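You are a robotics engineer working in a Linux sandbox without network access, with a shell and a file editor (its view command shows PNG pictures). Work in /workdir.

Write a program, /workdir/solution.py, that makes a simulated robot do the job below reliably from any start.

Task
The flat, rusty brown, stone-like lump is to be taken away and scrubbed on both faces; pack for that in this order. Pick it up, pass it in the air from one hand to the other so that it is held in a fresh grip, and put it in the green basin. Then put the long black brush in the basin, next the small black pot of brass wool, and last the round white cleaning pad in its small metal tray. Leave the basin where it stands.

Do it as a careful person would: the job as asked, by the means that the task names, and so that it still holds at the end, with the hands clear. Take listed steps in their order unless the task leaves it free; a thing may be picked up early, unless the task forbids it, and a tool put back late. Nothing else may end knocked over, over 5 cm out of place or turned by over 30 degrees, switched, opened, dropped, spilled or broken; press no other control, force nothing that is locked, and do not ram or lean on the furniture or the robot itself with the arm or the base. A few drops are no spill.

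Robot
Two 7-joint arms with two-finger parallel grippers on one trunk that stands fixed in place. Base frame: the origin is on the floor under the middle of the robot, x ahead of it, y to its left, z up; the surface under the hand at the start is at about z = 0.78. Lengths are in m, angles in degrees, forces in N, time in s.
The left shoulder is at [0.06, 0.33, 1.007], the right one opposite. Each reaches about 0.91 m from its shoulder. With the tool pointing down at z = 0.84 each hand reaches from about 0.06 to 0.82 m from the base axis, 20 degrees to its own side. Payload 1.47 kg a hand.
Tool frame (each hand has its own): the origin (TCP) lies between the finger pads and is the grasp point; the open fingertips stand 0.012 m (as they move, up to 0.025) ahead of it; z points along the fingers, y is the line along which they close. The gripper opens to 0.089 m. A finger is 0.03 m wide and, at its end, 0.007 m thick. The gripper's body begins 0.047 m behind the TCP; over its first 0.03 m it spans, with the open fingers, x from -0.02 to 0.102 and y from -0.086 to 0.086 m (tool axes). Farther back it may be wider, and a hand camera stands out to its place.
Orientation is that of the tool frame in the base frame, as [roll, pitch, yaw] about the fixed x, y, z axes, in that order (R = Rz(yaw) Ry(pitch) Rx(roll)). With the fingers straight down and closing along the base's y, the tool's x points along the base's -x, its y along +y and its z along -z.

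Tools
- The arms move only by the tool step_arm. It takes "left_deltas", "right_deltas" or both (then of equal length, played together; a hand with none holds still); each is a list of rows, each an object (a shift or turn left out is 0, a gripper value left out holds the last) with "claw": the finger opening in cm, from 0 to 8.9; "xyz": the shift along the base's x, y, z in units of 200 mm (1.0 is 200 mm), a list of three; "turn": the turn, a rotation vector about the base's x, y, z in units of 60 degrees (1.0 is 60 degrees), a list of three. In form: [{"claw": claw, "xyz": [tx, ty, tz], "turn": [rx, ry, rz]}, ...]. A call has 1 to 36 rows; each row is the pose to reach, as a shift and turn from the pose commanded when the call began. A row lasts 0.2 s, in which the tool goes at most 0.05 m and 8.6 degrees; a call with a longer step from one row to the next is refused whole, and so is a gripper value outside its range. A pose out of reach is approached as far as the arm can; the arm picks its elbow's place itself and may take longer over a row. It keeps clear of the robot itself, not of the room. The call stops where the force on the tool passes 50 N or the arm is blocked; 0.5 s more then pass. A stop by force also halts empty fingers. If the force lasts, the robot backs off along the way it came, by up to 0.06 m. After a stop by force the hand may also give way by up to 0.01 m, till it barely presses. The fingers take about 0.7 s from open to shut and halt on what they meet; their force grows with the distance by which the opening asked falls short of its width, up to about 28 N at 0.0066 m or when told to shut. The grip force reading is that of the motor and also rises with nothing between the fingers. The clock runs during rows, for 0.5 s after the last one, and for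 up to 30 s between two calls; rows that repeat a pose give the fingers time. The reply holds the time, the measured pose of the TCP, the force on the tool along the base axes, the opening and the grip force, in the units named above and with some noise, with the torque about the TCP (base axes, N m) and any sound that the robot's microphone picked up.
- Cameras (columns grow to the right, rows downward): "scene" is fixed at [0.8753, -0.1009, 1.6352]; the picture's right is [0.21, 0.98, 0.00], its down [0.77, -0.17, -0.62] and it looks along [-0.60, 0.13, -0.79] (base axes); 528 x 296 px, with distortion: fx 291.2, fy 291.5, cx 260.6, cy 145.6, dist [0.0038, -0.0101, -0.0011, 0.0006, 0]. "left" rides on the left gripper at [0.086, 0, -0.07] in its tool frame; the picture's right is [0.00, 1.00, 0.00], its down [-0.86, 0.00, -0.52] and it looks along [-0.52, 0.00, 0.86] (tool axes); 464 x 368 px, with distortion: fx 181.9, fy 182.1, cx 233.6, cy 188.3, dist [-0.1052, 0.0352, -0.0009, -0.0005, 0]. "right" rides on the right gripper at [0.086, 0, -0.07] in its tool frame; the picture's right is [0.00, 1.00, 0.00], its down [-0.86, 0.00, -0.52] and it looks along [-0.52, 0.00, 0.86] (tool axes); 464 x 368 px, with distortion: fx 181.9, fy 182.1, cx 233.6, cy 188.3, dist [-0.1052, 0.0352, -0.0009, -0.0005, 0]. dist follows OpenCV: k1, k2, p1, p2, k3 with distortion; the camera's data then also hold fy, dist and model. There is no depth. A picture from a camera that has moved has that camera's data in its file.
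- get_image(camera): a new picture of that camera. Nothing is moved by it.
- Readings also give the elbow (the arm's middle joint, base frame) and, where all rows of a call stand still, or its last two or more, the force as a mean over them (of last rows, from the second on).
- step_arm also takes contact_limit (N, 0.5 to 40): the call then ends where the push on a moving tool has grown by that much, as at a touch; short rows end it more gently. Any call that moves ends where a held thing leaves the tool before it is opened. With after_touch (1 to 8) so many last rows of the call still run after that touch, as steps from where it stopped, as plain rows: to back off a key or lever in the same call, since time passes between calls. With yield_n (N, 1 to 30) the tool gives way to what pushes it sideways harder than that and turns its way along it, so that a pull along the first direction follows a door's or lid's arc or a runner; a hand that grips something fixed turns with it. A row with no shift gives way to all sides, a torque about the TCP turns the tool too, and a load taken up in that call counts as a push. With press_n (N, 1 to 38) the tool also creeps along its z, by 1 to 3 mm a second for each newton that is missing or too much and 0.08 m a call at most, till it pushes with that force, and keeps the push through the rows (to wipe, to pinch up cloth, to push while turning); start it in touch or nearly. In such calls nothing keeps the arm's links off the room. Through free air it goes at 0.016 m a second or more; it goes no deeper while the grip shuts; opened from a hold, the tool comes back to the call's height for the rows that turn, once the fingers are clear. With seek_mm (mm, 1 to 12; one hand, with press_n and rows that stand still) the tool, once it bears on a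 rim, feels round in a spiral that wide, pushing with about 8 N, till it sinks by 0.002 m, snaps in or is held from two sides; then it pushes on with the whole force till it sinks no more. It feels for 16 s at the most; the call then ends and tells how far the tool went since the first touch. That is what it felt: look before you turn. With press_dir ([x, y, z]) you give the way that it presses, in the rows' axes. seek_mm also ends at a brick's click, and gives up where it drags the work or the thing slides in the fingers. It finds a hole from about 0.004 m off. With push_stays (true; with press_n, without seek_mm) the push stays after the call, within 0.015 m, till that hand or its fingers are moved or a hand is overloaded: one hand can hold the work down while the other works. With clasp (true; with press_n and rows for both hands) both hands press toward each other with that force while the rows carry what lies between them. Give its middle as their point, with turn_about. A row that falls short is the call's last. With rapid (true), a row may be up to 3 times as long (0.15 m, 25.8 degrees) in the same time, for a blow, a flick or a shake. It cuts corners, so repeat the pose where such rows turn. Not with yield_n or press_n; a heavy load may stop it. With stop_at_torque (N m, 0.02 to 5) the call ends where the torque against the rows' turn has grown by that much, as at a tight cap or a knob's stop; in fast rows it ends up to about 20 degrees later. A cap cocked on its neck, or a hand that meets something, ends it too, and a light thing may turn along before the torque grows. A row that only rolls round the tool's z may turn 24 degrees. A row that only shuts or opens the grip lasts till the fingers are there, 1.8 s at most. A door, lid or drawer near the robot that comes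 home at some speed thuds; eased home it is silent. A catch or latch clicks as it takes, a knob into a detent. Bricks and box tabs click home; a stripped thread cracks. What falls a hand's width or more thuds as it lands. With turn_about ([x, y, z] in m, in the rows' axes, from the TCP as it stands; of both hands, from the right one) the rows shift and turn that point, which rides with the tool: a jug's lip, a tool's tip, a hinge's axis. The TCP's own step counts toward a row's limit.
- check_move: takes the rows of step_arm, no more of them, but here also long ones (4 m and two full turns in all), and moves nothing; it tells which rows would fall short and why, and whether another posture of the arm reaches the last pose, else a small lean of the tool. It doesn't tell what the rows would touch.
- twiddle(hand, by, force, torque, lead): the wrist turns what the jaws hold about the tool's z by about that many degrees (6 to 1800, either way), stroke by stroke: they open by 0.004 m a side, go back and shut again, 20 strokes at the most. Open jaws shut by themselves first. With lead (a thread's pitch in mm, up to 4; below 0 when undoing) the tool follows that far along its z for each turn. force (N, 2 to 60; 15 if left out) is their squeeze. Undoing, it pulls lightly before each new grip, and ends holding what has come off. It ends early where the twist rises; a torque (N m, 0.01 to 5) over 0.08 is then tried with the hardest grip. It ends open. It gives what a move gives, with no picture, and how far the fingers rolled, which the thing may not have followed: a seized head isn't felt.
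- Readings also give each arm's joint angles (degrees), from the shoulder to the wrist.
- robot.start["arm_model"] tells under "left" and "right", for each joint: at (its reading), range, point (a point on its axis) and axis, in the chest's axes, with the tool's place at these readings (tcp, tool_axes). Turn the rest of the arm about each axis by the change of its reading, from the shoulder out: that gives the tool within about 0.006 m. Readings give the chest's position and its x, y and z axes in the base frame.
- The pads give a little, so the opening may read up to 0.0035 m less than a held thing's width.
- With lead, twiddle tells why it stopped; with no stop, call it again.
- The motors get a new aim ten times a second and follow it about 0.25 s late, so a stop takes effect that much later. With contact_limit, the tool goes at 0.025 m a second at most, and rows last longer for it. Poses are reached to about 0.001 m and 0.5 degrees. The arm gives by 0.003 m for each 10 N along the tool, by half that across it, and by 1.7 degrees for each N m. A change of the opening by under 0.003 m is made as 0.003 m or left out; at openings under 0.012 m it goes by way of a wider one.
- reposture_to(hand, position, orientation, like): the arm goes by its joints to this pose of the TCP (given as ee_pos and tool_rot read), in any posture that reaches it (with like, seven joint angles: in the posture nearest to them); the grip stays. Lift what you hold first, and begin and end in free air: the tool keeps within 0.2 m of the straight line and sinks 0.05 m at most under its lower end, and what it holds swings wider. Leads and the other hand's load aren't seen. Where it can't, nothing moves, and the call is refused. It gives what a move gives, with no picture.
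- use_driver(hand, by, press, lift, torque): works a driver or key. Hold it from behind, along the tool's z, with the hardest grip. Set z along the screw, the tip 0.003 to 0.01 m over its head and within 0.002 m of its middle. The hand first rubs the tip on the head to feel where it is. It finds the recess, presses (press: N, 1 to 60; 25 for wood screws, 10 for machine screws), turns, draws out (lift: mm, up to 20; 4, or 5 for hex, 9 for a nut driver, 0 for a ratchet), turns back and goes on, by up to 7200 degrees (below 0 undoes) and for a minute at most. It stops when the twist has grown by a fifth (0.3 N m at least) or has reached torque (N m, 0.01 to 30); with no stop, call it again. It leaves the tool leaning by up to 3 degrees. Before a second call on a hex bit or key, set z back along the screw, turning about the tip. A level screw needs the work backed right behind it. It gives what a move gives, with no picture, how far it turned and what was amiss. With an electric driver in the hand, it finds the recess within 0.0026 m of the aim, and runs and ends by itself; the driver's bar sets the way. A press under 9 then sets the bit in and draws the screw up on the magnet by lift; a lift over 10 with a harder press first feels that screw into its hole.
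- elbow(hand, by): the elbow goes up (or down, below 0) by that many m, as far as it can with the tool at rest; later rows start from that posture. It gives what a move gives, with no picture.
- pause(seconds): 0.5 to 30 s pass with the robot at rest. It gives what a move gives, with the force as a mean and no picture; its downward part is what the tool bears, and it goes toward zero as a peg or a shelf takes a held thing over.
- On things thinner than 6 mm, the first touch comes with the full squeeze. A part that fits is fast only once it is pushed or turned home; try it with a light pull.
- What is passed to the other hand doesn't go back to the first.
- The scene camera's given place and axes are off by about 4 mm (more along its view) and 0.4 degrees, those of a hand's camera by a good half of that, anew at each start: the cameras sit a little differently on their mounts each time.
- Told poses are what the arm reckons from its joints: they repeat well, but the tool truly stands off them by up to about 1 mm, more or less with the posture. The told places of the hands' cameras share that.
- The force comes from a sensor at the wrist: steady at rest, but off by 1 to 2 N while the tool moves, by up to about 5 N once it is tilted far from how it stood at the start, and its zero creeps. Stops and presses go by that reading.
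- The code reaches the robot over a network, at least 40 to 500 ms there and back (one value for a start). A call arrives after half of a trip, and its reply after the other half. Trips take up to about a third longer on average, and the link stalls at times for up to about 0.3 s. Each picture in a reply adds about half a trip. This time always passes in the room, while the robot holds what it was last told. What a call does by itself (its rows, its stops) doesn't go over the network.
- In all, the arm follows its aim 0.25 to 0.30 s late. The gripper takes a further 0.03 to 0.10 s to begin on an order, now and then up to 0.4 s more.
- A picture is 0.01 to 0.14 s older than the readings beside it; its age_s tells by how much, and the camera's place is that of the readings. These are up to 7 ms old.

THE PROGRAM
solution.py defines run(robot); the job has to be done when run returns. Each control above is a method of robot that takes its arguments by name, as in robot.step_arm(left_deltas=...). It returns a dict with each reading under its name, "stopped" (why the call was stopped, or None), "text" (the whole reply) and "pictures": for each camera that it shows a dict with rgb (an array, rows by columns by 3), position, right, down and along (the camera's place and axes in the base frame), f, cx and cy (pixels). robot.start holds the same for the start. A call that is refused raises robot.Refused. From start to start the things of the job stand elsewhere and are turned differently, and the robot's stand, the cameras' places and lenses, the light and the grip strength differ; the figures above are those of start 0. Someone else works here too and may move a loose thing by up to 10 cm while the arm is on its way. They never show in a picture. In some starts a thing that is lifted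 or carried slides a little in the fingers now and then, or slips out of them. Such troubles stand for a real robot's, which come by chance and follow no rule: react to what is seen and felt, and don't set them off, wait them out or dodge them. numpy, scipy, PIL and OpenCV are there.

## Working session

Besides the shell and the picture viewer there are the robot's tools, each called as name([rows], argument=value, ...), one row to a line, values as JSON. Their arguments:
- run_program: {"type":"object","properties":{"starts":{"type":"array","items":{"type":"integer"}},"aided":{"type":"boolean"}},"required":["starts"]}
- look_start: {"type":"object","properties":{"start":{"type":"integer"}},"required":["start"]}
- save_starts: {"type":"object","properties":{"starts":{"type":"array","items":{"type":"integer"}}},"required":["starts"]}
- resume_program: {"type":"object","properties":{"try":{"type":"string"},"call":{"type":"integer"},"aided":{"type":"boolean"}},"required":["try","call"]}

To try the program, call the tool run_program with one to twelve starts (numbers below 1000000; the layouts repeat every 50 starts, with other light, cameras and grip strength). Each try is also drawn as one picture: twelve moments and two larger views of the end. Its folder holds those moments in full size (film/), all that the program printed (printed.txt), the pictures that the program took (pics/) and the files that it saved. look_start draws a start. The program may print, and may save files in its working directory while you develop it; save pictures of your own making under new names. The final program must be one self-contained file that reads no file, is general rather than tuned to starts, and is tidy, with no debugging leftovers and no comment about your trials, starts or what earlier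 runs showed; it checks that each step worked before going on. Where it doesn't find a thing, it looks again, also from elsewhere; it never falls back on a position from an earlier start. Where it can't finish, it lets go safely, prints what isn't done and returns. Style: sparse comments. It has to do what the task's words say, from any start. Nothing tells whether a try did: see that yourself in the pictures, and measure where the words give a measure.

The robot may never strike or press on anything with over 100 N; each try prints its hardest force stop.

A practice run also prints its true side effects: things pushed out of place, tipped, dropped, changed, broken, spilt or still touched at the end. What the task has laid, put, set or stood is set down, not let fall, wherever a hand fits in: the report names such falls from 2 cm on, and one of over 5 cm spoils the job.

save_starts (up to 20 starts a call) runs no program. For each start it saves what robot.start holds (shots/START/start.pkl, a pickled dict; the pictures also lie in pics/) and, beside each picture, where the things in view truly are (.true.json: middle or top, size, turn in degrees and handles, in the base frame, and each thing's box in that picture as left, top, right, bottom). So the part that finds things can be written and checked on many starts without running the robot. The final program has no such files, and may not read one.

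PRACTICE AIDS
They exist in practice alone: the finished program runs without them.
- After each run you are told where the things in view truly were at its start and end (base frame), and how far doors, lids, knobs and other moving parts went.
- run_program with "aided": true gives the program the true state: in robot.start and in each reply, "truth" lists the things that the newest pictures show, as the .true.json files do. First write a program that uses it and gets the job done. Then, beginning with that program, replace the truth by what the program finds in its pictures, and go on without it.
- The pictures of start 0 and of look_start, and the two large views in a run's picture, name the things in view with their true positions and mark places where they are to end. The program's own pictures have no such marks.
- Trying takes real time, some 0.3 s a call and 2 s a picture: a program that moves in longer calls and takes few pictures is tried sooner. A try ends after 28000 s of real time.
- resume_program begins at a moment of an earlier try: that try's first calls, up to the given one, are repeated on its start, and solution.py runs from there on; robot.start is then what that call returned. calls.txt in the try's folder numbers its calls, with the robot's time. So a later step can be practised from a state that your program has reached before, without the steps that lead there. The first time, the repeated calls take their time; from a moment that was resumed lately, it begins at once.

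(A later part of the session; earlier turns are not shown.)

```bash
cd /workdir/dev; cat p1_core.py p2_vision.py
```

```text
"""Pack the lump (passed from hand to hand), the brush, the wool pot and the pad into the basin."""
from copy import copy
from dataclasses import dataclass
from itertools import chain

import cv2
import numpy as np
from scipy import ndimage, optimize
from scipy.spatial.transform import Rotation

TABLE, BENCH_EDGE = 0.78, 0.17
FLOOR = TABLE + 0.004
WALL = FLOOR + np.array([0, 0.012, 0.026, 0.097]), np.array([0.107, 0.115, 0.123, 0.143])
OUTSIDE = TABLE + np.array([0, 0.03, 0.07, 0.085]), np.array([0.115, 0.128, 0.14, 0.158])
RIM_RADIUS, RIM_TOP = 0.158, TABLE + 0.107
SAFE_HEIGHT = TABLE + 0.155
OPEN, RELEASE = 0.089, 0.008
PASSING = -90.0
CAMERA = np.array([0.086, 0.0, -0.07])
UP = np.array([0.0, 0.0, 1.0])
ENTRY = 0.04 * UP


# ---------------------------------------------------------------- geometry

def heading(degrees):
    a = np.radians(degrees)
    return np.array([np.cos(a), np.sin(a)])


def bearing(vector):
    return np.degrees(np.arctan2(vector[1], vector[0]))


def wrap(degrees):
    return (degrees + 180) % 360 - 180


def spin(degrees):
    c, s = heading(degrees)
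    return np.array([[c, -s], [s, c]])


def about(axis, degrees):
    x, y, z = axis
    cross = np.array([[0, -z, y], [z, 0, -x], [-y, x, 0]])
    c, s = heading(degrees)
    return np.eye(3) + s * cross + (1 - c) * cross @ cross


def at_height(xy, z):
    xy = np.asarray(xy, float)
    return np.concatenate([xy, np.full(xy.shape[:-1] + (1,), z)], axis=-1)


def make_pose(point, yaw=0.0, lean=(0.0, 0.0)):
    """A pose is x, y, z, the way that the fingers lean from straight down (degrees along x and y), and a yaw."""
    return np.array([*point, *lean, yaw], float)


def axes_of(pose):
    c, s = heading(pose[5])
    upright = np.array([[c, s, 0], [s, -c, 0], [0, 0, -1]])
    tilt = np.hypot(pose[3], pose[4])
    return about([pose[4] / tilt, -pose[3] / tilt, 0], tilt) @ upright if tilt > 1e-9 else upright


def pose_of(point, axes, near_yaw=0.0):
    lean = heading(bearing(axes[:, 2])) * np.degrees(np.arccos(np.clip(-axes[2, 2], -1, 1)))
    untilted = axes_of(make_pose(point, 0, lean)) @ np.diag([1, -1, -1])
    yaw = bearing(untilted.T @ axes[:, 0])
    return make_pose(point, near_yaw + wrap(yaw - near_yaw), lean)


def shifted(pose, by):
    return np.r_[pose[:3] + by, pose[3:]]


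def raised(pose, z):
    return np.r_[pose[:2], z, pose[3:]]


def backed(pose, distance):
    return shifted(pose, -distance * axes_of(pose)[:, 2])


def tip_reach(opening):
    """How far the fingertips stand ahead of the TCP; the fingers swing on links."""
    swing = 0.795 * opening / OPEN - 0.155
    return 0.012 + 0.0547 * (np.sqrt(1 - swing ** 2) - 0.768)


def box(xs, ys, zs):
    return np.stack(np.meshgrid(xs, ys, zs, indexing="ij"), -1).reshape(-1, 3)


def circle(radius, count=24):
    return radius * heading(np.arange(count) * 360 / count).T


def prism(outline, bottom, top):
    return np.vstack([at_height(outline, bottom), at_height(outline, top)])


def both_sides(points):
    return np.vstack([points, points * [1, -1, 1]])


def tip_points(opening):
    return both_sides(box(np.linspace(-0.015, 0.015, 7), opening / 2 + np.array([0, 0.004, 0.008]), [tip_reach(opening)]))


def finger_points(opening):
    half, tip = opening / 2, tip_reach(opening)
    shanks = box(np.linspace(-0.015, 0.015, 4), half + np.array([0.006, 0.014]), [tip - 0.012, tip - 0.035])
    return np.vstack([tip_points(opening), both_sides(shanks)])


def body_points(opening):
    half, tip = opening / 2, tip_reach(opening)
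    return np.vstack([
        both_sides(np.vstack([box([-0.01, 0.01], [half + 0.03], [tip - 0.058]),
                              box([-0.01, 0.01], [0.056 + 0.7 * half], [-0.04 - 0.6 * half])])),
        box([-0.022, 0.022], np.linspace(-0.054, 0.054, 5), [-0.047]),
        box([-0.03, 0.03], np.linspace(-0.054, 0.054, 5), [-0.09]),
        box([-0.037, 0.037], np.linspace(-0.048, 0.048, 5), [-0.14]),
        box([-0.042, -0.058], [-0.02, 0, 0.02], [-0.08, -0.095, -0.11, -0.124]),
        box([0.072, 0.087, 0.104], [-0.016, 0.016], [-0.066, -0.085, -0.1]),
        *[at_height(circle(radius, 12), -back) for back, radius in ((0.17, 0.044), (0.21, 0.046), (0.25, 0.05))]])


def gripper_points(opening):
    return np.vstack([finger_points(opening), body_points(opening)])


def placed(points, pose):
    return points @ axes_of(pose).T + pose[:3]


def in_tool(points, pose):
    return (points - pose[:3]) @ axes_of(pose)


def rim_of(basin):
    return at_height(basin + circle(RIM_RADIUS), RIM_TOP)


def level_at(xy, basin):
    return FLOOR if basin is not None and np.linalg.norm(xy - basin) < WALL[1][2] else TABLE


def basin_gap(points, basin, inside):
    """How far each point keeps from the basin, for a hand that is inside or outside of it."""
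    r, z = np.linalg.norm(points[..., :2] - basin, axis=-1), points[..., 2]
    return np.maximum(0.9 * (np.interp(z, *WALL) - r if inside else r - np.interp(z, *OUTSIDE)), z - RIM_TOP)


def way_out(shape, pose, basin):
    """The shift that takes a shape out from under the basin's rim, which overhangs the bench."""
    if level_at(pose[:2], basin) == FLOOR:
        return np.zeros(3)
    points, outward = placed(shape, pose), bearing(pose[:2] - basin)
    along, across = ((points[points[:, 2] < RIM_TOP, :2] - basin) @ spin(outward)).T
    overlap = np.sqrt(np.maximum((RIM_RADIUS + 0.005) ** 2 - across ** 2, 0)) - along
    return np.r_[overlap.max(initial=0) * heading(outward), 0]


# ---------------------------------------------------------------- pictures

class View:
    """A picture with its camera. Colours are kept as log brightness, redness and blueness against the bench's."""

    def __init__(self, picture, offset=(0, 0, 0), tint=None, hidden=(), basin=None):
        self.position = np.asarray(picture["position"]) + offset
        self.axes = np.array([picture["right"], picture["down"], picture["along"]], float)
        self.focal = np.array([picture["f"], picture.get("fy", picture["f"])])
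        self.centre = np.array([picture["cx"], picture["cy"]])
        self.lens = np.asarray(picture.get("dist", np.zeros(5)), float)
        self.rgb = np.asarray(picture["rgb"], np.float32)
        self.clear = np.ones(self.rgb.shape[:2], np.float32)
        for part in hidden:
            self.clear[self.cover(part)] = 0
        self.tint = self.bench_tint() if tint is None else tint
        self.basin, self.in_basin = basin, np.zeros(self.clear.shape, bool)
        if basin is not None:
            self.in_basin = self.cover(np.vstack([rim_of(basin), at_height(basin + circle(WALL[1][0]), TABLE)]))

    def without(self, bodies):
        """This view, with what these convex bodies cover left out."""
        view = copy(self)
        for body in bodies:
            view.clear = view.clear * ~self.cover(body)
        return view

    def toward(self, xy):
        """This view, with what the basin hides left out unless the place is in it."""
        return self.without([rim_of(self.basin)] if self.basin is not None and self.level(xy) == TABLE else [])

    def level(self, xy):
        return level_at(xy, self.basin)

    def project(self, points):
        local = (np.asarray(points) - self.position) @ self.axes.T
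        depth = np.maximum(local[..., 2], 1e-3)
        x, y = local[..., 0] / depth, local[..., 1] / depth
        k1, k2, p1, p2, k3 = self.lens
        r2 = np.minimum(x * x + y * y, 4)
        gain = 1 + r2 * (k1 + r2 * (k2 + r2 * k3))
        bent = np.stack([x * gain + 2 * p1 * x * y + p2 * (r2 + 2 * x * x),
                         y * gain + p1 * (r2 + 2 * y * y) + 2 * p2 * x * y], -1)
        return np.clip(bent * self.focal + self.centre, -3000, 3000)

    def sample(self, image, points):
        pixels = self.project(points).astype(np.float32)
        shape = pixels.shape[:-1]
        pixels = pixels.reshape(shape[0], -1, 2)
        values = cv2.remap(image, pixels, None, cv2.INTER_LINEAR)
        return values.reshape(shape + image.shape[2:])

    def tones(self, rgb):
        red, green, blue = np.moveaxis(np.log(rgb + 12), -1, 0)
        return green, red - green - self.tint[0], blue - green - self.tint[1]

    def smooth_tones(self):
        return self.tones(cv2.GaussianBlur(self.rgb, (0, 0), 0.8))

    def colours(self, points):
        """Brightness, redness, blueness, and whether the point is in sight."""
        return *self.tones(self.sample(self.rgb, points)), self.sample(self.clear, points) > 0.99

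    def visible_colours(self, points):
        *tones, seen = self.colours(points)
        return [np.ma.array(tone, mask=~seen) for tone in tones]

    def cover(self, points):
        """The pixels that a convex body covers."""
        hull = cv2.convexHull(self.project(points).round().astype(np.int32))
        return cv2.fillConvexPoly(np.zeros(self.rgb.shape[:2], np.uint8), hull, 1) > 0

    def bench_tint(self):
        self.tint = np.zeros(2)
        bright, red, blue, seen = self.colours(at_height(Grid([0.55, 0.0], 0.4, 0.005).xy, TABLE))
        pairs = np.stack([red, blue], -1)[seen & (bright > 4.3) & (bright < 5.45)]
        tint = np.array([0.0, -0.16])
        for radius in (0.2, 0.12, 0.08, 0.05, 0.05):
            close = pairs[np.linalg.norm(pairs - tint, axis=1) < radius]
            if len(close) > 50:
                tint = np.median(close, axis=0)
        return tint


class Grid:
    """A square of cells on a level plane; rows run along x, columns along y."""

    def __init__(self, centre, half, cell):
        self.cell = cell
        steps = np.arange(-round(half / cell), round(half / cell) + 1) * cell
        self.xy = np.asarray(centre)[:2] + np.stack(np.meshgrid(steps, steps, indexing="ij"), -1)

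    def radii(self, reach):
        return np.linalg.norm(Grid([0, 0], reach, self.cell).xy, axis=-1)

    def mean(self, image, outer, inner=-1.0):
        """Mean of the image over a disc or ring round each cell."""
        r = self.radii(outer + self.cell)
        kernel = np.clip(np.minimum(outer - r, r - inner) / self.cell + 0.5, 0, 1).astype(np.float32)
        return cv2.filter2D(image.astype(np.float32), -1, kernel / kernel.sum())

    def read(self, image, xy):
        index = np.moveaxis((np.asarray(xy) - self.xy[0, 0]) / self.cell, -1, 0)
        return ndimage.map_coordinates(image, index, order=1, mode="nearest")

    def peaks(self, score, apart, least, most=5):
        score, found = score.copy(), []
        while len(found) < most and score.max() > least:
            index = np.unravel_index(score.argmax(), score.shape)
            found.append((float(score[index]), index))
            score[np.linalg.norm(self.xy - self.xy[index], axis=-1) < apart] = least
        return found


def ramp(value, zero, one):
    return np.clip((value - zero) / (one - zero), 0, 1)


def finger_hulls(pose, opening, margin):
    half, tip, side = opening / 2, tip_reach(opening), 0.015 + margin
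    finger = box([-side, side], [half - margin, half + 0.008 + margin], [tip + margin])
    finger = np.vstack([finger, box([-side, side], [half - margin, half + 0.014 + margin], [tip - 0.04])])
    return [placed(part, pose) for part in (finger, finger * [1, -1, 1])]


def arm_hulls(pose):
    """Bodies that enclose the gripper and the wrist."""
    return [placed(gripper_points(OPEN) * 1.1, pose), placed(prism(circle(0.08), -0.4, -0.2), pose)]


def own_hand(pose, opening):
    """The parts of the gripper that cover its own camera's picture."""
    half, tip = opening / 2, tip_reach(opening)
    link = np.vstack([box([-0.019, 0.019], [half + 0.002, half + 0.022], [tip - 0.032]),
                      box([-0.019, 0.019], [0.0, 0.06 + 0.7 * half], [-0.05, -0.07])])
    palm = box([-0.03, 0.03], np.linspace(-0.06, 0.06, 5), [-0.044, -0.08])
    return finger_hulls(pose, opening, 0.002) + [placed(part, pose) for part in (link, link * [1, -1, 1], palm)]


class Mount:
    """Learns where a hand's camera truly sits, in the tool frame, from the edges of the empty fingers."""

    OFFSETS = box(*[np.linspace(-0.0064, 0.0064, 17)] * 3)
    BLUR_BIAS = np.array([0.00085, 0.0, -0.0006])

    def __init__(self):
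        self.fit = -200 * np.sum(self.OFFSETS ** 2, axis=1)

    def learn(self, view, pose, opening):
        inner, tip, side = opening / 2 + 0.0008, tip_reach(opening), 0.015
        along, across = tip - np.linspace(0.004, 0.032, 10), np.linspace(-0.011, 0.011, 10)
        edges = [(box(across, [inner], [tip]), [0, -1, 0]), (box([-side], [inner], along), [0, -1, 0]),
                 (box([side], inner + np.linspace(0.001, 0.004, 5), [tip]), [0, 0, 1])]
        points = both_sides(np.vstack([edge for edge, _ in edges])) - self.OFFSETS[:, None]
        outward = both_sides(np.vstack([np.tile(way, (len(edge), 1)) for edge, way in edges])) * 0.0008
        grey = cv2.GaussianBlur(view.rgb.mean(axis=2), (0, 0), 0.7)
        far_in, near_in, near_out, far_out = (view.sample(grey, placed(points + k * outward, pose))
                                              for k in (-4, -1, 1, 4))
        self.fit += np.mean((near_out - near_in) / (np.abs(far_out - far_in) + 30), axis=1)

    def offset(self):
        weights = np.exp((self.fit - self.fit.max()) / (0.03 * np.ptp(self.fit)))
        return weights @ self.OFFSETS / weights.sum() - self.BLUR_BIAS


# ---------------------------------------------------------------- the things

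@dataclass
class Find:
    """Where a thing lies. Roll is its turn about its own length; 180 is upside down."""
    score: float
    xy: np.ndarray
    angle: float = 0.0
    roll: float = 0.0

    @property
    def axes(self):
        return about(UP, self.angle) @ about([1, 0, 0], self.roll)


@dataclass
class Hold:
    """A way to grip from above. The nudge, made just before closing, turns a straight side flush with a finger."""
    xy: np.ndarray
    yaw: float
    cost: float = 0.0
    nudge: np.ndarray = None

    def distance(self, other):
        """How far a finger would have to move from one to the other, roughly."""
        return np.hypot(np.linalg.norm(self.xy - other.xy), wrap(self.yaw - other.yaw) / 1000)


def greenness(red):
    return ramp(red, -0.2, -0.5)


def rustiness(view):
    """How well each pixel fits the lump's colour; the basin throws green light on what lies in it."""
    _, red, blue = view.smooth_tones()
    rust = ramp(red, 0.05, 0.13) * ramp(red, 0.6, 0.45) * ramp(blue, -0.3, -0.2)
    return np.where(view.in_basin, ramp(red, -0.35, -0.15), rust).astype(np.float32)


def not_basin(view):
    return np.where(view.in_basin, 1 - greenness(view.smooth_tones()[1]), 0.5).astype(np.float32)


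def find_basin(view, near, half):
    """The middle of the green rim; the score is the share of the rim that is seen."""
    radius, band = RIM_RADIUS, 0.012
    grid = Grid(near, half + radius + band, 0.002)
    _, red, _, seen = view.colours(at_height(grid.xy, RIM_TOP - 0.004))
    green = (greenness(red) - 0.5) * seen
    score = grid.mean(green, radius, radius - band) - grid.mean(green, radius + band, radius)
< truncated lines 383-521 >
...ers(y, roll)), x, method="Nelder-Mead",
                                    options={"initial_simplex": x + np.vstack([np.zeros(3), np.diag([2, 2, 5])]),
                                             "xatol": 0.1, "fatol": 1})
            return fit.fun, fit.x, roll

        trials = [(np.array([0.0, 0.0, angle]), roll) for angle in range(0, 360, 30) for roll in (0, 180)]
        _, x, roll = min((refine(*trial) for trial in trials), key=lambda fit: fit[0])
        return Find(match.agreement(corners(x, roll)), xy + x[:2] / 1000, x[2], roll)

    def fit_held(self, views, centre, axes, tool):
        """Corrects its place in a hand with these axes, where it can slide and swing between the pads."""
        match = Silhouettes(views, rustiness)
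        spread = np.array([10, 1.5, 6, 2, 25, 2.0])
        area = match.area_of(self.corners(centre, axes))

        def frame(x):
            return centre + tool @ x[:3] / 1000, Rotation.from_rotvec(tool @ x[3:], degrees=True).as_matrix() @ axes

        def misfit(x):
            return 0.002 * np.sum((x / spread) ** 2) - match.within(self.corners(*frame(x))) / area

        fits = [optimize.minimize(misfit, [0, 0, 0, 0, swing, 0], method="Powell", options={"xtol": 0.01})
                for swing in (0, -30, 30)]
        best = frame(min(fits, key=lambda fit: fit.fun).x)
        return *best, match.agreement(self.corners(*best))


class Silhouettes:
    """Compares the outline of a convex body with the pixels of some views that have its colour."""

    def __init__(self, views, likeness):
        self.views = views
        self.masks = [likeness(view) for view in views]
        self.sums = [np.cumsum((2 * mask - 1) * view.clear, axis=1) for mask, view in zip(self.masks, views)]

    def within(self, points):
        """Fitting pixels less other ones inside the outline, summed along its edge by Green's theorem."""
        total = 0.0
        for view, sums in zip(self.views, self.sums):
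            hull = cv2.convexHull(view.project(points).astype(np.float32))[:, 0]
            sides = np.roll(hull, -1, axis=0) - hull
            edge = hull[:, None] + sides[:, None] * np.linspace(0.025, 0.975, 20, dtype=np.float32)[:, None]
            values = cv2.remap(sums, edge[..., 0] - 0.5, edge[..., 1], cv2.INTER_LINEAR, None, cv2.BORDER_REPLICATE)
            total += float(values.mean(axis=1) @ sides[:, 1])
        return total

    def area_of(self, points):
        return max(1.0, sum(float(view.clear[view.cover(points)].sum()) for view in self.views))

    def agreement(self, points):
        around = points + 0.3 * (points - points.mean(axis=0))
        shared = union = 0.0
        for view, mask in zip(self.views, self.masks):
            inside, near = view.cover(points), view.cover(around)
            shared += (mask * view.clear)[inside].sum()
            union += view.clear[inside].sum() + (mask * view.clear)[near & ~inside].sum()
        return float(shared / max(union, 1.0))


class Brush(Thing):
    name = "black brush"
    height, width, opening, tips = 0.018, 0.012, 0.02, 0.0008
    sure, plain_from_afar = 0.52, False
    area, headroom = 0.0015, 0.06
    spot, spot_angle = np.array([-0.055, 0.0]), 89.0
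    LENGTH, HEAD = 0.15, 0.036
    # For each roll: the handle's width and height, and how far aside of it the bristles stand.
    LYING = {0: (0.012, 0.006, 0.0), 90: (0.006, 0.012, -0.009), -90: (0.006, 0.012, 0.009), 180: (0.012, 0.012, None)}
    # Places along it with their costs. The flat handle gives little hold, so the pads best take in some bristles.
    GRIPS = ((0.036, 0.0), (0.032, 0.4), (0.05, 0.5), (0.063, 0.8), (-0.03, 1.0), (-0.042, 1.1), (0.018, 1.2),
             (-0.018, 1.3), (-0.054, 1.5), (0.0, 1.8))

    def footprint(self, find, grown=0.0):
        along = np.linspace(-self.LENGTH / 2 - grown, self.LENGTH / 2 + grown, 16)
        return find.xy + box(along, [-0.006 - grown, 0.006 + grown], [0])[:, :2] @ spin(find.angle).T

    def holds(self, find):
        """The longer end points toward the hand's camera where the wrist allows."""
        return [Hold(find.xy + offset * heading(find.angle), find.angle + 180 * (offset > 0) + turn, cost + turn / 200)
                for offset, cost in self.GRIPS if offset < 0.02 or abs(find.roll) != 90 for turn in (0, 180)]

    def fits(self, width):
        return 0.0045 < width < 0.0072 or 0.0095 < width < 0.016

    def review(self, load, view, pose):
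        """Notes how far its tail has swung down between the pads, from its outline against the basin."""
        width, top, _ = self.LYING[load.find.roll]
        if (load.find.xy - load.pose[:2]) @ heading(load.pose[5]) < 0.01:
            return
        handle = box([-self.LENGTH / 2, self.LENGTH / 2], [-width / 2, width / 2], [0, top])
        handle = in_tool(handle @ about(UP, load.pose[5]).T + at_height(load.find.xy, load.level), load.pose)
        pivot = np.array([0, 0, tip_reach(width)])
        match = Silhouettes([view], not_basin)
        area = match.area_of(placed(handle, pose))

        def fit(swing):
            return match.within(placed((handle - pivot) @ about([0, 1, 0], swing) + pivot, pose)) / area - swing / 2000

        swing = max(range(0, 91, 5), key=fit)
        load.swing = swing if swing > 30 else 0

    def find(self, view, near, half):
        """Searches for the straight black handle, then for the end that bears the bristles."""
        grid = Grid(near, half + 0.08, 0.002)
        bright, _, _, seen = view.colours(at_height(grid.xy, TABLE + 0.006))
        around = cv2.morphologyEx(bright, cv2.MORPH_CLOSE, (grid.radii(0.014) < 0.0145).astype(np.uint8))
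        dark = (ramp(around - bright, 0.1, 0.4) * seen).astype(np.float32)
        angles, cells, scores = np.arange(0, 180, 5), Grid([0, 0], 0.08, grid.cell).xy, []
        bare = (self.LENGTH - self.HEAD) / 2
        for angle in angles:
            along, across = np.abs(np.moveaxis(cells @ spin(angle), -1, 0))
            bar = (along < bare) & (across < 0.005)
            border = (along < bare) & (abs(across - 0.012) < 0.003)
            ends = (abs(along - bare - 0.012) < 0.007) & (across < 0.008)
            kernel = bar / bar.sum() - 0.5 * border / border.sum() - 0.5 * ends / ends.sum()
            scores.append(cv2.filter2D(dark, -1, kernel.astype(np.float32)))
        best = np.argmax(scores, axis=0)
        peaks = grid.peaks(np.max(scores, axis=0), 0.04, 0.25, most=16)
        return [self.fit(view, grid.xy[index], angles[best[index]]) for _, index in peaks]

    def strip(self, view, origin, angle, along, across, height):
        """Colours at these distances along (rows) and across (columns) a line."""
        points = origin + box(along, across, [0])[:, :2].reshape(len(along), -1, 2) @ spin(angle).T
        return view.visible_colours(at_height(points, view.level(origin) + height))

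    def fit(self, view, middle, angle):
        def misfit(x, width, top):
            bright = self.strip(view, middle + x[0] * across, angle + x[1], np.linspace(-0.045, 0.045, 24),
                                np.outer([-1, 1], width / 2 + np.array([0.002, -0.002])).ravel(), top)[0]
            return -np.tanh(2 * (bright[:, ::2] - bright[:, 1::2]).filled(0.1)).mean()

        across, finds = heading(angle + 90) / 1000, []
        for roll in self.LYING if self.may_have_tumbled(middle) else [0]:
            shift, turn = optimize.minimize(misfit, [0, 0], self.LYING[roll][:2], "Nelder-Mead",
                                            options={"initial_simplex": [[0, 0], [2, 0], [0, 2]], "xatol": 0.1}).x
            finds += [self.rate(view, middle + shift * across, angle + turn + end, roll) for end in (0, 180)]
        return max(finds, key=lambda find: find.score)

    def end(self, view, middle, angle, roll):
        """Where the dark handle begins on a line, and how sharply."""
        width, top, _ = self.LYING[roll]
        along = np.arange(-0.11 if roll else -0.09, -0.025, 0.001)
        core = self.strip(view, middle, angle, along, [-width / 4, 0, width / 4], top)[0].mean(axis=1)
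        drop = ((core[:-8] + core[2:-6] - core[6:-2] - core[8:]) / 2).filled(0)
        return middle + along[drop.argmax() + 4] * heading(angle), ramp(drop.max(), 0.05, 0.25)

    def tail(self, view, middle, angle, roll):
        """Where the tail end is, and how surely. On its side the brush may be told by its head end alone."""
        tail, sharp = self.end(view, middle, angle, roll)
        if not roll:
            return tail, sharp
        head, sharp_head = self.end(view, middle, angle + 180, roll)
        whole = min(sharp, sharp_head) * ramp(abs(np.linalg.norm(head - tail) - self.LENGTH), 0.02, 0.01)
        if roll == 180 or whole > 0.7:
            return tail, whole
        return head - self.LENGTH * heading(angle), 0.7 * sharp_head

    def rate(self, view, middle, angle, roll):
        """How well the picture fits a brush that lies along this line, with its head toward this angle."""
        width, top, aside = self.LYING[roll]
        across = np.linspace(-0.013, 0.013, 27)
        tail, sharp = self.tail(view, middle, angle, roll)
        find = Find(0.0, tail + self.LENGTH / 2 * heading(angle), angle, roll)
        bright, red, blue = self.strip(view, tail, angle, np.linspace(0.006, 0.102, 17), across, top)
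        head, cream, _ = self.strip(view, tail, angle, np.linspace(0.121, 0.147, 14), across + (aside or 0), 0.013)
        if min(bright[:, 6:21].count(), head[:, 6:21].count()) < 70:
            return find
        black = bright[:, 10:17].min(axis=1)
        flank = np.ma.array([bright[:, :4].max(axis=1), bright[:, -4:].max(axis=1)]).mean(axis=0)
        dark = ramp((flank[:, None] - bright) / np.maximum(flank - black, 0.2)[:, None], 0.35, 0.65)
        excess, centre = dark.sum(axis=1) / 1000 - width, (dark * across).sum(axis=1) / np.maximum(dark.sum(axis=1), 1)
        bend = np.ma.median(np.abs(centre - np.ma.median(centre)))
        marks = [sharp, ramp(excess, -0.004, -0.0012).mean() ** 2, ramp(excess, 0.009, 0.005).mean(),
                 ramp(np.ma.median(flank - black), 0.15, 0.4), ramp((blue - red)[:, 11:16].mean(), 0.02, 0.1)]
        tufts = np.abs(head[:, 7:20] - (head[:, 3:16] + head[:, 11:24]) / 2).mean(axis=1)
        warmth, pallor = cream[:, 9:18].mean(axis=1), head[:, 9:18].mean(axis=1) - np.ma.median(black)
        warmer = warmth - np.ma.median(cream[:, [0, 1, 2, -3, -2, -1]], axis=1)
        bristly = (ramp(warmer, 0.0, 0.012) * ramp(warmth, 0.09, 0.06) * ramp(pallor, 0.1, 0.3)).mean()
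        bristly = ramp(bristly, 0.2, 0.8) * ramp(np.ma.median(tufts), 0.015, 0.045)
        marks.append(0.7 if aside is None else 0.45 + 0.55 * bristly)
        score = np.prod([np.ma.filled(mark, 0.5) for mark in marks])
        # On the bench it has to be told from cables, in the basin only from shadows.
        if view.level(middle) == TABLE:
            score *= ramp(bend, 0.0016, 0.0007)
        else:
            score = score ** 0.4 * (ramp(red, -0.6, -0.35) * ramp(blue - red, 0.03, 0.1))[:, 12:15].mean()
        find.score = float(np.ma.filled(score, 0))
        return find


class Disc(Thing):
    """A round thing, found by the colour of its face."""

    @property
    def area(self):
        return np.pi * self.radius ** 2

    def find(self, view, near, half):
        grid = Grid(near, half + 0.045, max(0.001, half / 200))
        bright, red, blue, seen = view.colours(at_height(grid.xy, view.level(near) + self.face))
        score = self.likeness(grid, bright, red, blue, seen)
        places = [grid.xy[index] for _, index in grid.peaks(score, 0.04, 0.2, most=6)]
        finds = [Find(float(self.rate(view, xy)), xy) for xy in places]
        if self.fell_at is not None:
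            finds += [find for find in self.overturned(grid, red, blue, seen) if self.may_have_tumbled(find.xy)]
        return finds

    def overturned(self, grid, red, blue, seen):
        """Upside down, it is a colourless disc."""
        grey = ramp(blue - red, 0.04, 0.09) * ramp(blue - red, 0.4, 0.3) * seen
        edge = grid.mean(grey, self.radius - 0.001, self.radius - 0.005)
        edge -= grid.mean(grey, self.radius + 0.007, self.radius + 0.003)
        score = edge * grid.mean(grey, self.radius - 0.005) ** 2
        return [Find(0.9 * share, grid.xy[index], roll=180) for share, index in grid.peaks(score, 0.04, 0.3)]

    def rings(self, view, xy, radii, height):
        points = xy + np.multiply.outer(radii, circle(1, 32))
        return view.visible_colours(at_height(points, view.level(xy) + height))


class Pot(Disc):
    name = "pot of brass wool"
    radius, height, width, opening, tips = 0.034, 0.03, 0.0675, 0.086, 0.013
    widths = 0.062, 0.072
    spot = np.array([0.0, 0.047])
    face = 0.024

    def brass(self, red, blue):
        return ramp(blue, -0.12, -0.28) * ramp(red, 0.28, 0.21) * ramp(red, -0.1, 0.0)

    def likeness(self, grid, bright, red, blue, seen):
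        brass = self.brass(red, blue) * seen
        return grid.mean(brass, 0.027) - grid.mean(brass, 0.038, 0.027)

    def rate(self, view, xy):
        wool, red, blue = self.rings(view, xy, np.linspace(0.004, 0.022, 10), self.face)
        rim = self.rings(view, xy, np.linspace(0.029, 0.034, 6), self.height)[0].min(axis=0)
        if min(wool.count() / wool.size, rim.count() / rim.size) < 0.5:
            return 0.0
        outside = self.rings(view, xy, [0.033], self.height)
        darker = ramp(wool.mean() - rim, 0.0, 0.2) * (1 - self.brass(*outside[1:])[0])
        return self.brass(red, blue).mean() * darker.mean() ** 2


class Pad(Disc):
    name = "cleaning pad"
    radius, height, width, opening, tips = 0.028, 0.013, 0.0555, 0.07, 0.001
    widths = 0.05, 0.06
    spot = np.array([0.066, 0.014])
    face = 0.013

    def whiteness(self, red, blue):
        """White is a little bluer than the bench, also in the basin's green light."""
        return ramp(blue - red, 0.03, 0.06) * ramp(blue - red, 0.22, 0.16) * ramp(red, -0.25, -0.15)

    def likeness(self, grid, bright, red, blue, seen):
        around = cv2.morphologyEx(bright, cv2.MORPH_OPEN, np.ones((round(0.06 / grid.cell),) * 2, np.uint8))
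        white = self.whiteness(red, blue) * ramp(bright - around, 0.1, 0.25) * seen
        plain = grid.mean(bright ** 2, 0.022) - grid.mean(bright, 0.022) ** 2
        return grid.mean(white, 0.026) - grid.mean(white, 0.034, 0.026) - np.sqrt(np.abs(plain))

    def rate(self, view, xy):
        face, red, blue = self.rings(view, xy, np.linspace(0.002, 0.019, 10), self.face)
        edge = self.rings(view, xy, np.arange(0.02, 0.039, 0.001), self.face)[0]
        step = (edge[:-6] - edge[6:]).max(axis=0)
        if min(face.count() / face.size, step.count() / step.size) < 0.5:
            return 0.0
        edged = ramp(step, 0.04, 0.12).mean()
        return self.whiteness(red, blue).mean() * ramp(face.std(), 0.17, 0.06) * edged ** 2
```

```bash
cd /workdir/dev; sed -n 50,195p p2_vision.py
```

```text
    _, red, _, seen = view.colours(at_height(grid.xy, RIM_TOP - 0.004))
    green = (greenness(red) - 0.5) * seen
    score = grid.mean(green, radius, radius - band) - grid.mean(green, radius + band, radius)
    score[np.abs(grid.xy - near).max(axis=-1) > half] = 0
    index = np.unravel_index(score.argmax(), score.shape)
    return Find(float(score[index]), grid.xy[index])


def clutter(view, grid):
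    """The cells where something other than bare bench or basin shows, and the cells that are in sight."""
    bright, red, blue = view.smooth_tones()
    off_colour = np.hypot(red, 0.7 * blue)
    plain = (off_colour < 0.04) & (view.clear > 0) & ~view.in_basin
    level = np.median(bright[plain]) if plain.any() else np.median(bright)
    thin = cv2.morphologyEx(bright, cv2.MORPH_BLACKHAT, np.ones((11, 11), np.uint8)) > 0.3
    bare = (off_colour < 0.07) & (blue - red < 0.06) & (bright > level - 0.6) & ~thin
    bare |= view.in_basin & (greenness(red) > 0.5)
    points = at_height(grid.xy, TABLE + 0.01)
    taken = view.sample(1 - bare.astype(np.float32), points) > 0.5
    return ndimage.binary_opening(taken, np.ones((2, 2))), view.sample(view.clear, points) > 0.99


def wires(view, grid, body):
    """The cells where something thin and bright shows on the bench, and where it goes on over this body."""
    glint = cv2.morphologyEx(view.smooth_tones()[0], cv2.MORPH_TOPHAT, np.ones((5, 5), np.uint8)) > 0.06
    labels, _ = ndimage.label(glint & ~view.in_basin & (view.clear > 0), np.ones((3, 3)))
    lengths = np.bincount(labels.ravel(), ~view.cover(body).ravel())
    return view.sample(np.float32((labels > 0) & (lengths[labels] >= 8)), at_height(grid.xy, TABLE + 0.022)) > 0.4


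class Ground:
    """The room that is left between the things on the bench or in the basin."""

    def __init__(self, grid, taken):
        self.grid = grid
        self.room = np.ones(taken.shape)
        if taken.any():
            self.room = (ndimage.distance_transform_edt(~taken) - ndimage.distance_transform_edt(taken)) * grid.cell

    def clearance(self, points):
        low = points[..., 2] < TABLE + 0.036
        return np.where(low, self.grid.read(self.room, points[..., :2]), 1).min(axis=-1)


class Thing:
    """Sizes are in m; spot is the place meant for it in the basin, tips the height of the fingertips in a grip."""

    touch, sure, headroom = 4.0, 0.6, 0.0
    spot_angle = None
    plain_from_afar, fell_at = True, None

    def bears(self, lean):
        """Whether a hand that leans so far can carry it."""
        return True

    def may_have_tumbled(self, xy):
        return self.fell_at is not None and np.linalg.norm(xy - self.fell_at) < 0.22

    def fits(self, width):
        """Whether jaws that stand this far apart have it between them."""
        return self.widths[0] < width < self.widths[1]

    def search(self, view, near, half, least):
        """The finds that score this much at least, the best first. Only what has fallen is sought in the basin."""
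        finds = [find for find in self.find(view, near, half)
                 if find.score > least and find.xy[0] > BENCH_EDGE and np.abs(find.xy - near).max() < half + 0.02
                 and (self.fell_at is not None or view.level(find.xy) == TABLE)]
        return sorted(finds, key=lambda find: -find.score)

    def footprint(self, find, grown=0.0):
        return find.xy + circle(self.radius + grown)

    def body(self, find, level, grown=0.0):
        return prism(self.footprint(find, grown), level, level + self.height)

    def holds(self, find):
        return [Hold(find.xy, yaw) for yaw in range(-180, 180, 10)]

    def tip_height(self, find):
        return self.tips

    def review(self, load, view, pose):
        """Corrects the load by a picture of it in the hand, where that matters."""


class Lump(Thing):
    name = "rusty lump"
    height, width, opening, touch = 0.024, 0.081, OPEN, 12.0
    widths = 0.076, 0.0865
    area, headroom = 0.0047, 0.03
    spot = 0.05 * heading(PASSING)
    OUTLINE = np.array([(-40.4, -19.4), (-44.5, 7), (-20.2, 34.6), (25.1, 29.7),
                        (44.5, -3.7), (33, -25.5), (20.6, -38.7)]) / 1000
    WIDEST = 0.0065
    CORNERS = np.vstack([at_height(OUTLINE * 0.87, 0.012), at_height(OUTLINE, WIDEST),
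                         at_height(OUTLINE * 0.65, -0.012)])
    # Where jaws hold it in balance: the bearing of a straight side, the shift along that side, and a cost.
    SIDES = (139.3, 0.003, 0.0), (28.5, -0.007, 1.2)

    def bears(self, lean):
        return -16 <= lean <= 9

    def frame(self, find, level):
        return at_height(find.xy, level + self.height / 2), find.axes

    def corners(self, centre, axes):
        return self.CORNERS @ axes.T + centre

    def footprint(self, find, grown=0.0):
        outline = self.OUTLINE * (1 + grown / 0.037) * [1, -1 if find.roll else 1]
        edges = np.linspace(outline, np.roll(outline, -1, axis=0), 4, endpoint=False).reshape(-1, 2)
        return find.xy + edges @ spin(find.angle).T

    def holds(self, find):
        centre, axes = self.frame(find, TABLE)
        options = []
        for side, shift, cost in self.SIDES:
            span = self.OUTLINE @ heading(side)
            middle = heading(side) * (span.max() + span.min()) / 2 + heading(side - 90) * shift
            normal = (axes @ np.r_[heading(side), 0])[:2]
            options += [Hold((centre + axes @ np.r_[middle, 0])[:2], bearing(normal) + turn, cost, -0.004 * normal)
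                        for turn in (-90, 90)]
        return options

    def tip_height(self, find):
        return 0.0005 if find.roll else 0.004

    def find(self, view, near, half):
        grid = Grid(near, half + 0.06, 0.003)
        rust = view.sample(rustiness(view) * view.clear, at_height(grid.xy, TABLE + 0.018))
        score = grid.mean(rust, 0.036) - grid.mean(rust, 0.065, 0.052)
        peaks = grid.peaks(score, 0.06, 0.3, most=3)
        return [self.fit_lying(view, grid.xy[index]) for _, index in peaks]

    def fit_lying(self, view, xy):
        match = Silhouettes([view.toward(xy)], rustiness)

        def corners(x, roll):
            return self.corners(*self.frame(Find(0, xy + x[:2] / 1000, x[2], roll), view.level(xy)))

        def refine(x, roll):
            fit = optimize.minimize(lambda y: -match.within(corners(y, roll)), x, method="Nelder-Mead",
                                    options={"initial_simplex": x + np.vstack([np.zeros(3), np.diag([2, 2, 5])]),
                                             "xatol": 0.1, "fatol": 1})
            return fit.fun, fit.x, roll
```

```bash
cd /workdir/dev; cat p3_motion.py
```

```text
# ---------------------------------------------------------------- moving

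class Failure(Exception):
    """A step that could not be done."""


class Dropped(Failure):
    """The held thing has left the fingers."""

    def __init__(self, message, where):
        super().__init__(message)
        self.where = where


@dataclass
class Load:
    """What a hand holds: its body in the tool frame, where it lay, and a pose that would set it down again."""
    thing: Thing
    width: float
    body: np.ndarray
    find: Find
    level: float
    pose: np.ndarray
    aside: np.ndarray = None
    by_faces: bool = False
    swing: float = 0.0

    @property
    def lean(self):
        return round(self.pose[3:5] @ heading(self.pose[5]))

    def way_down(self, pose):
        """Poses that lead to this one, round the far end of the load if that has swung down."""
        way = heading(pose[5])
        length = ((placed(self.body, pose) - pose[:3])[:, :2] @ way).max()
        arc = [heading(swing) for swing in np.arange(self.swing, 10, -15)]
        return [shifted(pose, [*(length * (1 - c) * way), length * s + 0.004]) for c, s in arc] + [pose]


def eased(count):
    """Shares of the way for rows that start and stop softly, none longer than 1 / count."""
    rows = np.arange(1, int(np.ceil(count)) + 4)
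    steps = np.minimum(np.minimum(rows / 2, (rows[::-1] - 0.5) / 2.5), 1)
    return np.r_[np.cumsum(steps) / steps.sum(), 1]


class Hand:
    FOLDED, STRETCHED = 0.13, 0.635

    def __init__(self, job, side):
        self.job, self.side = job, side
        self.outward = 1 if side == "left" else -1
        self.shoulder = np.array([0.06, 0.33 * self.outward, 1.007])
        self.yaw = 0.0
        self.load = None
        first = View(job.reading["pictures"][side], hidden=own_hand(self.pose, self.width))
        self.tint = first.tint
        self.mount = Mount()
        self.mount.learn(first, self.pose, self.width)

    @property
    def pose(self):
        reading = self.job.reading
        axes = Rotation.from_euler("xyz", reading[self.side + "_tool_rot"], degrees=True).as_matrix()
        return pose_of(reading[self.side + "_ee_pos"], axes, self.yaw)

    @property
    def width(self):
        return self.job.reading[self.side + "_gripper_width"]

    def facing(self, xy):
        return bearing(xy[:2] - self.shoulder[:2])

    def stretch(self, pose):
        """Distance from the shoulder to the wrist joint."""
        along = axes_of(pose)[:, 2]
        arm = pose[:3] - 0.269 * along - self.shoulder
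        return np.hypot(np.linalg.norm(arm - (arm @ along) * along) - 0.076, arm @ along)

    def reaches(self, pose):
        return self.FOLDED <= self.stretch(pose) <= self.STRETCHED

    def within_reach(self, pose):
        outward = np.r_[heading(self.facing(pose)), 0] * (0.005 if self.stretch(pose) < self.FOLDED else -0.005)
        nearby = (shifted(pose, k * outward) for k in range(60))
        return next((option for option in nearby if self.reaches(option)), pose)

    def rows(self, poses):
        start = self.pose
        turns = Rotation.from_matrix([axes_of(pose) @ axes_of(start).T for pose in poses]).as_rotvec(degrees=True)
        return [{"xyz": ((pose[:3] - start[:3]) / 0.2).tolist(), "turn": (turn / 60).tolist()}
                for pose, turn in zip(poses, turns)]

    def step(self, rows, **options):
        self.job.reading = self.job.robot.step_arm(**{self.side + "_deltas": rows}, **options)
        return self.job.reading["stopped"]

    def glide(self, goal, touch):
        change = goal - self.pose
        way = np.linalg.norm(change[:3])
        stride, swing = (0.025, 5.0) if self.load else (0.04, 6.0)
        if touch:
            stride, swing = 0.003 if way < 0.06 else 0.005, 2.0
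        count = max(way / stride, (np.hypot(change[3], change[4]) + abs(change[5])) / swing)
        parts = max(1, int(np.ceil(count / 28)))
        for left in range(parts, 0, -1):
            start = self.pose
            poses = start + np.outer(eased(count / parts), (goal - start) / left)
            stopped = self.step(self.rows(poses), **({"contact_limit": touch} if touch else {}))
            self.yaw = start[5] + (poses[-1][5] - start[5]) / (2 if stopped else 1)
            self.check_load()
            if stopped:
                return stopped
        return None

    def move(self, goal, touch=None):
        """Goes straight to a pose. Returns whether it got there without meeting anything."""
        for _ in range(4):
            stopped = self.glide(goal, touch)
            if not stopped or "left the tool" not in stopped:
                return not stopped
        return False

    def go(self, goal):
        """A move through free air."""
        if not self.move(goal) or np.linalg.norm(self.pose[:3] - goal[:3]) > 0.02:
            raise Failure(f"the {self.side} hand could not get to {np.round(goal[:3], 2).tolist()}")

    def safe_height(self):
        return SAFE_HEIGHT + (self.load.thing.headroom if self.load else 0)

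    def way_out(self, pose, opening):
        shape = gripper_points(opening)
        return way_out(np.vstack([shape, self.load.body]) if self.load else shape, pose, self.job.basin)

    def rise(self):
        """Goes up clear of the things around, then on to above the basin's rim."""
        start = self.pose
        if start[2] < RIM_TOP:
            out = self.way_out(start, self.width)
            if out.any() or start[2] < TABLE + 0.05 and not self.reaches(raised(start, self.safe_height())):
                self.go(shifted(start, out + ENTRY))
        if self.pose[2] < self.safe_height() - 0.005:
            self.go(self.within_reach(raised(self.pose, self.safe_height())))

    def travel(self, goal):
        self.rise()
        self.go(self.within_reach(goal))

    def check_load(self):
        if self.load and self.width < 0.4 * self.load.width:
            name, self.load = self.load.thing.name, None
            raise Dropped(f"the {name} slipped from the {self.side} hand", self.pose[:2])

    def open_to(self, opening):
        self.load = None
        if abs(self.width - opening) > 0.0015:
            self.step([{"claw": round(100 * min(opening, OPEN), 2)}])

    def squeeze(self):
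        self.step([{"claw": 0}])
        self.step([{}])
        return self.width

    def let_go(self):
        if self.load.by_faces:
            self.slip_out()
            self.go(backed(self.pose, 0.03))
        else:
            self.open_to(self.width + RELEASE)

    def slip_out(self):
        """Opens the leaning jaws while the lower fingertip glides back along the floor from under the load."""
        start, axes = self.pose, axes_of(self.pose)
        lower = -np.sign(axes[2, 1])
        openings = np.linspace(self.width, 0.08, 18)
        tips = np.array([axes @ [0, lower * opening / 2, tip_reach(opening)] for opening in openings])
        back = np.r_[-0.06 * heading(bearing(start[3:5])), 0]
        path = np.outer(np.linspace(0, 1, len(openings)) ** 1.3, back) - (tips - tips[0])
        rows = self.rows([shifted(start, shift) for shift in path])
        self.load = None
        self.step([{**row, "claw": round(100 * opening, 2)} for row, opening in zip(rows[1:], openings[1:])])

    def look(self, hidden=(), basin=None):
        picture = self.job.robot.get_image(camera=self.side)["pictures"][self.side]
        if not self.load:
            self.mount.learn(View(picture, tint=self.tint), self.pose, self.width)
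        hidden = [*own_hand(self.pose, self.width), *hidden]
        return View(picture, axes_of(self.pose) @ self.mount.offset(), self.tint, hidden, basin)

    def look_down(self):
        return self.look(basin=self.job.basin)

    def beyond_load(self, view):
        return view.without([placed(self.load.body * 1.25, self.pose)] if self.load else [])

    def park(self):
        point = np.array([0.32, 0.47 * self.outward, 1.1])
        if np.linalg.norm(self.pose[:3] - point) > 0.02:
            self.travel(make_pose(point, self.facing(point)))

    def unfold(self):
        """Takes a posture with the elbow up and every joint near the middle of its range."""
        for point in ([0.32, 0.47, 1.1], [0.4, 0.28, 1.1], [0.45, 0.4, 1.15]):
            point = np.array(point) * [1, self.outward, 1]
            yaw = self.facing(point)
            try:
                self.job.reading = self.job.robot.reposture_to(
                    hand=self.side, position=point.tolist(), orientation=[180.0, 0.0, float(yaw)],
                    like=[float(-self.outward * yaw), -30.0, 0.0, 125.0, 0.0, 85.0, 0.0])
            except self.job.robot.Refused:
                continue
            self.yaw = yaw
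            return
        raise Failure(f"the {self.side} arm could not take its working posture")
```

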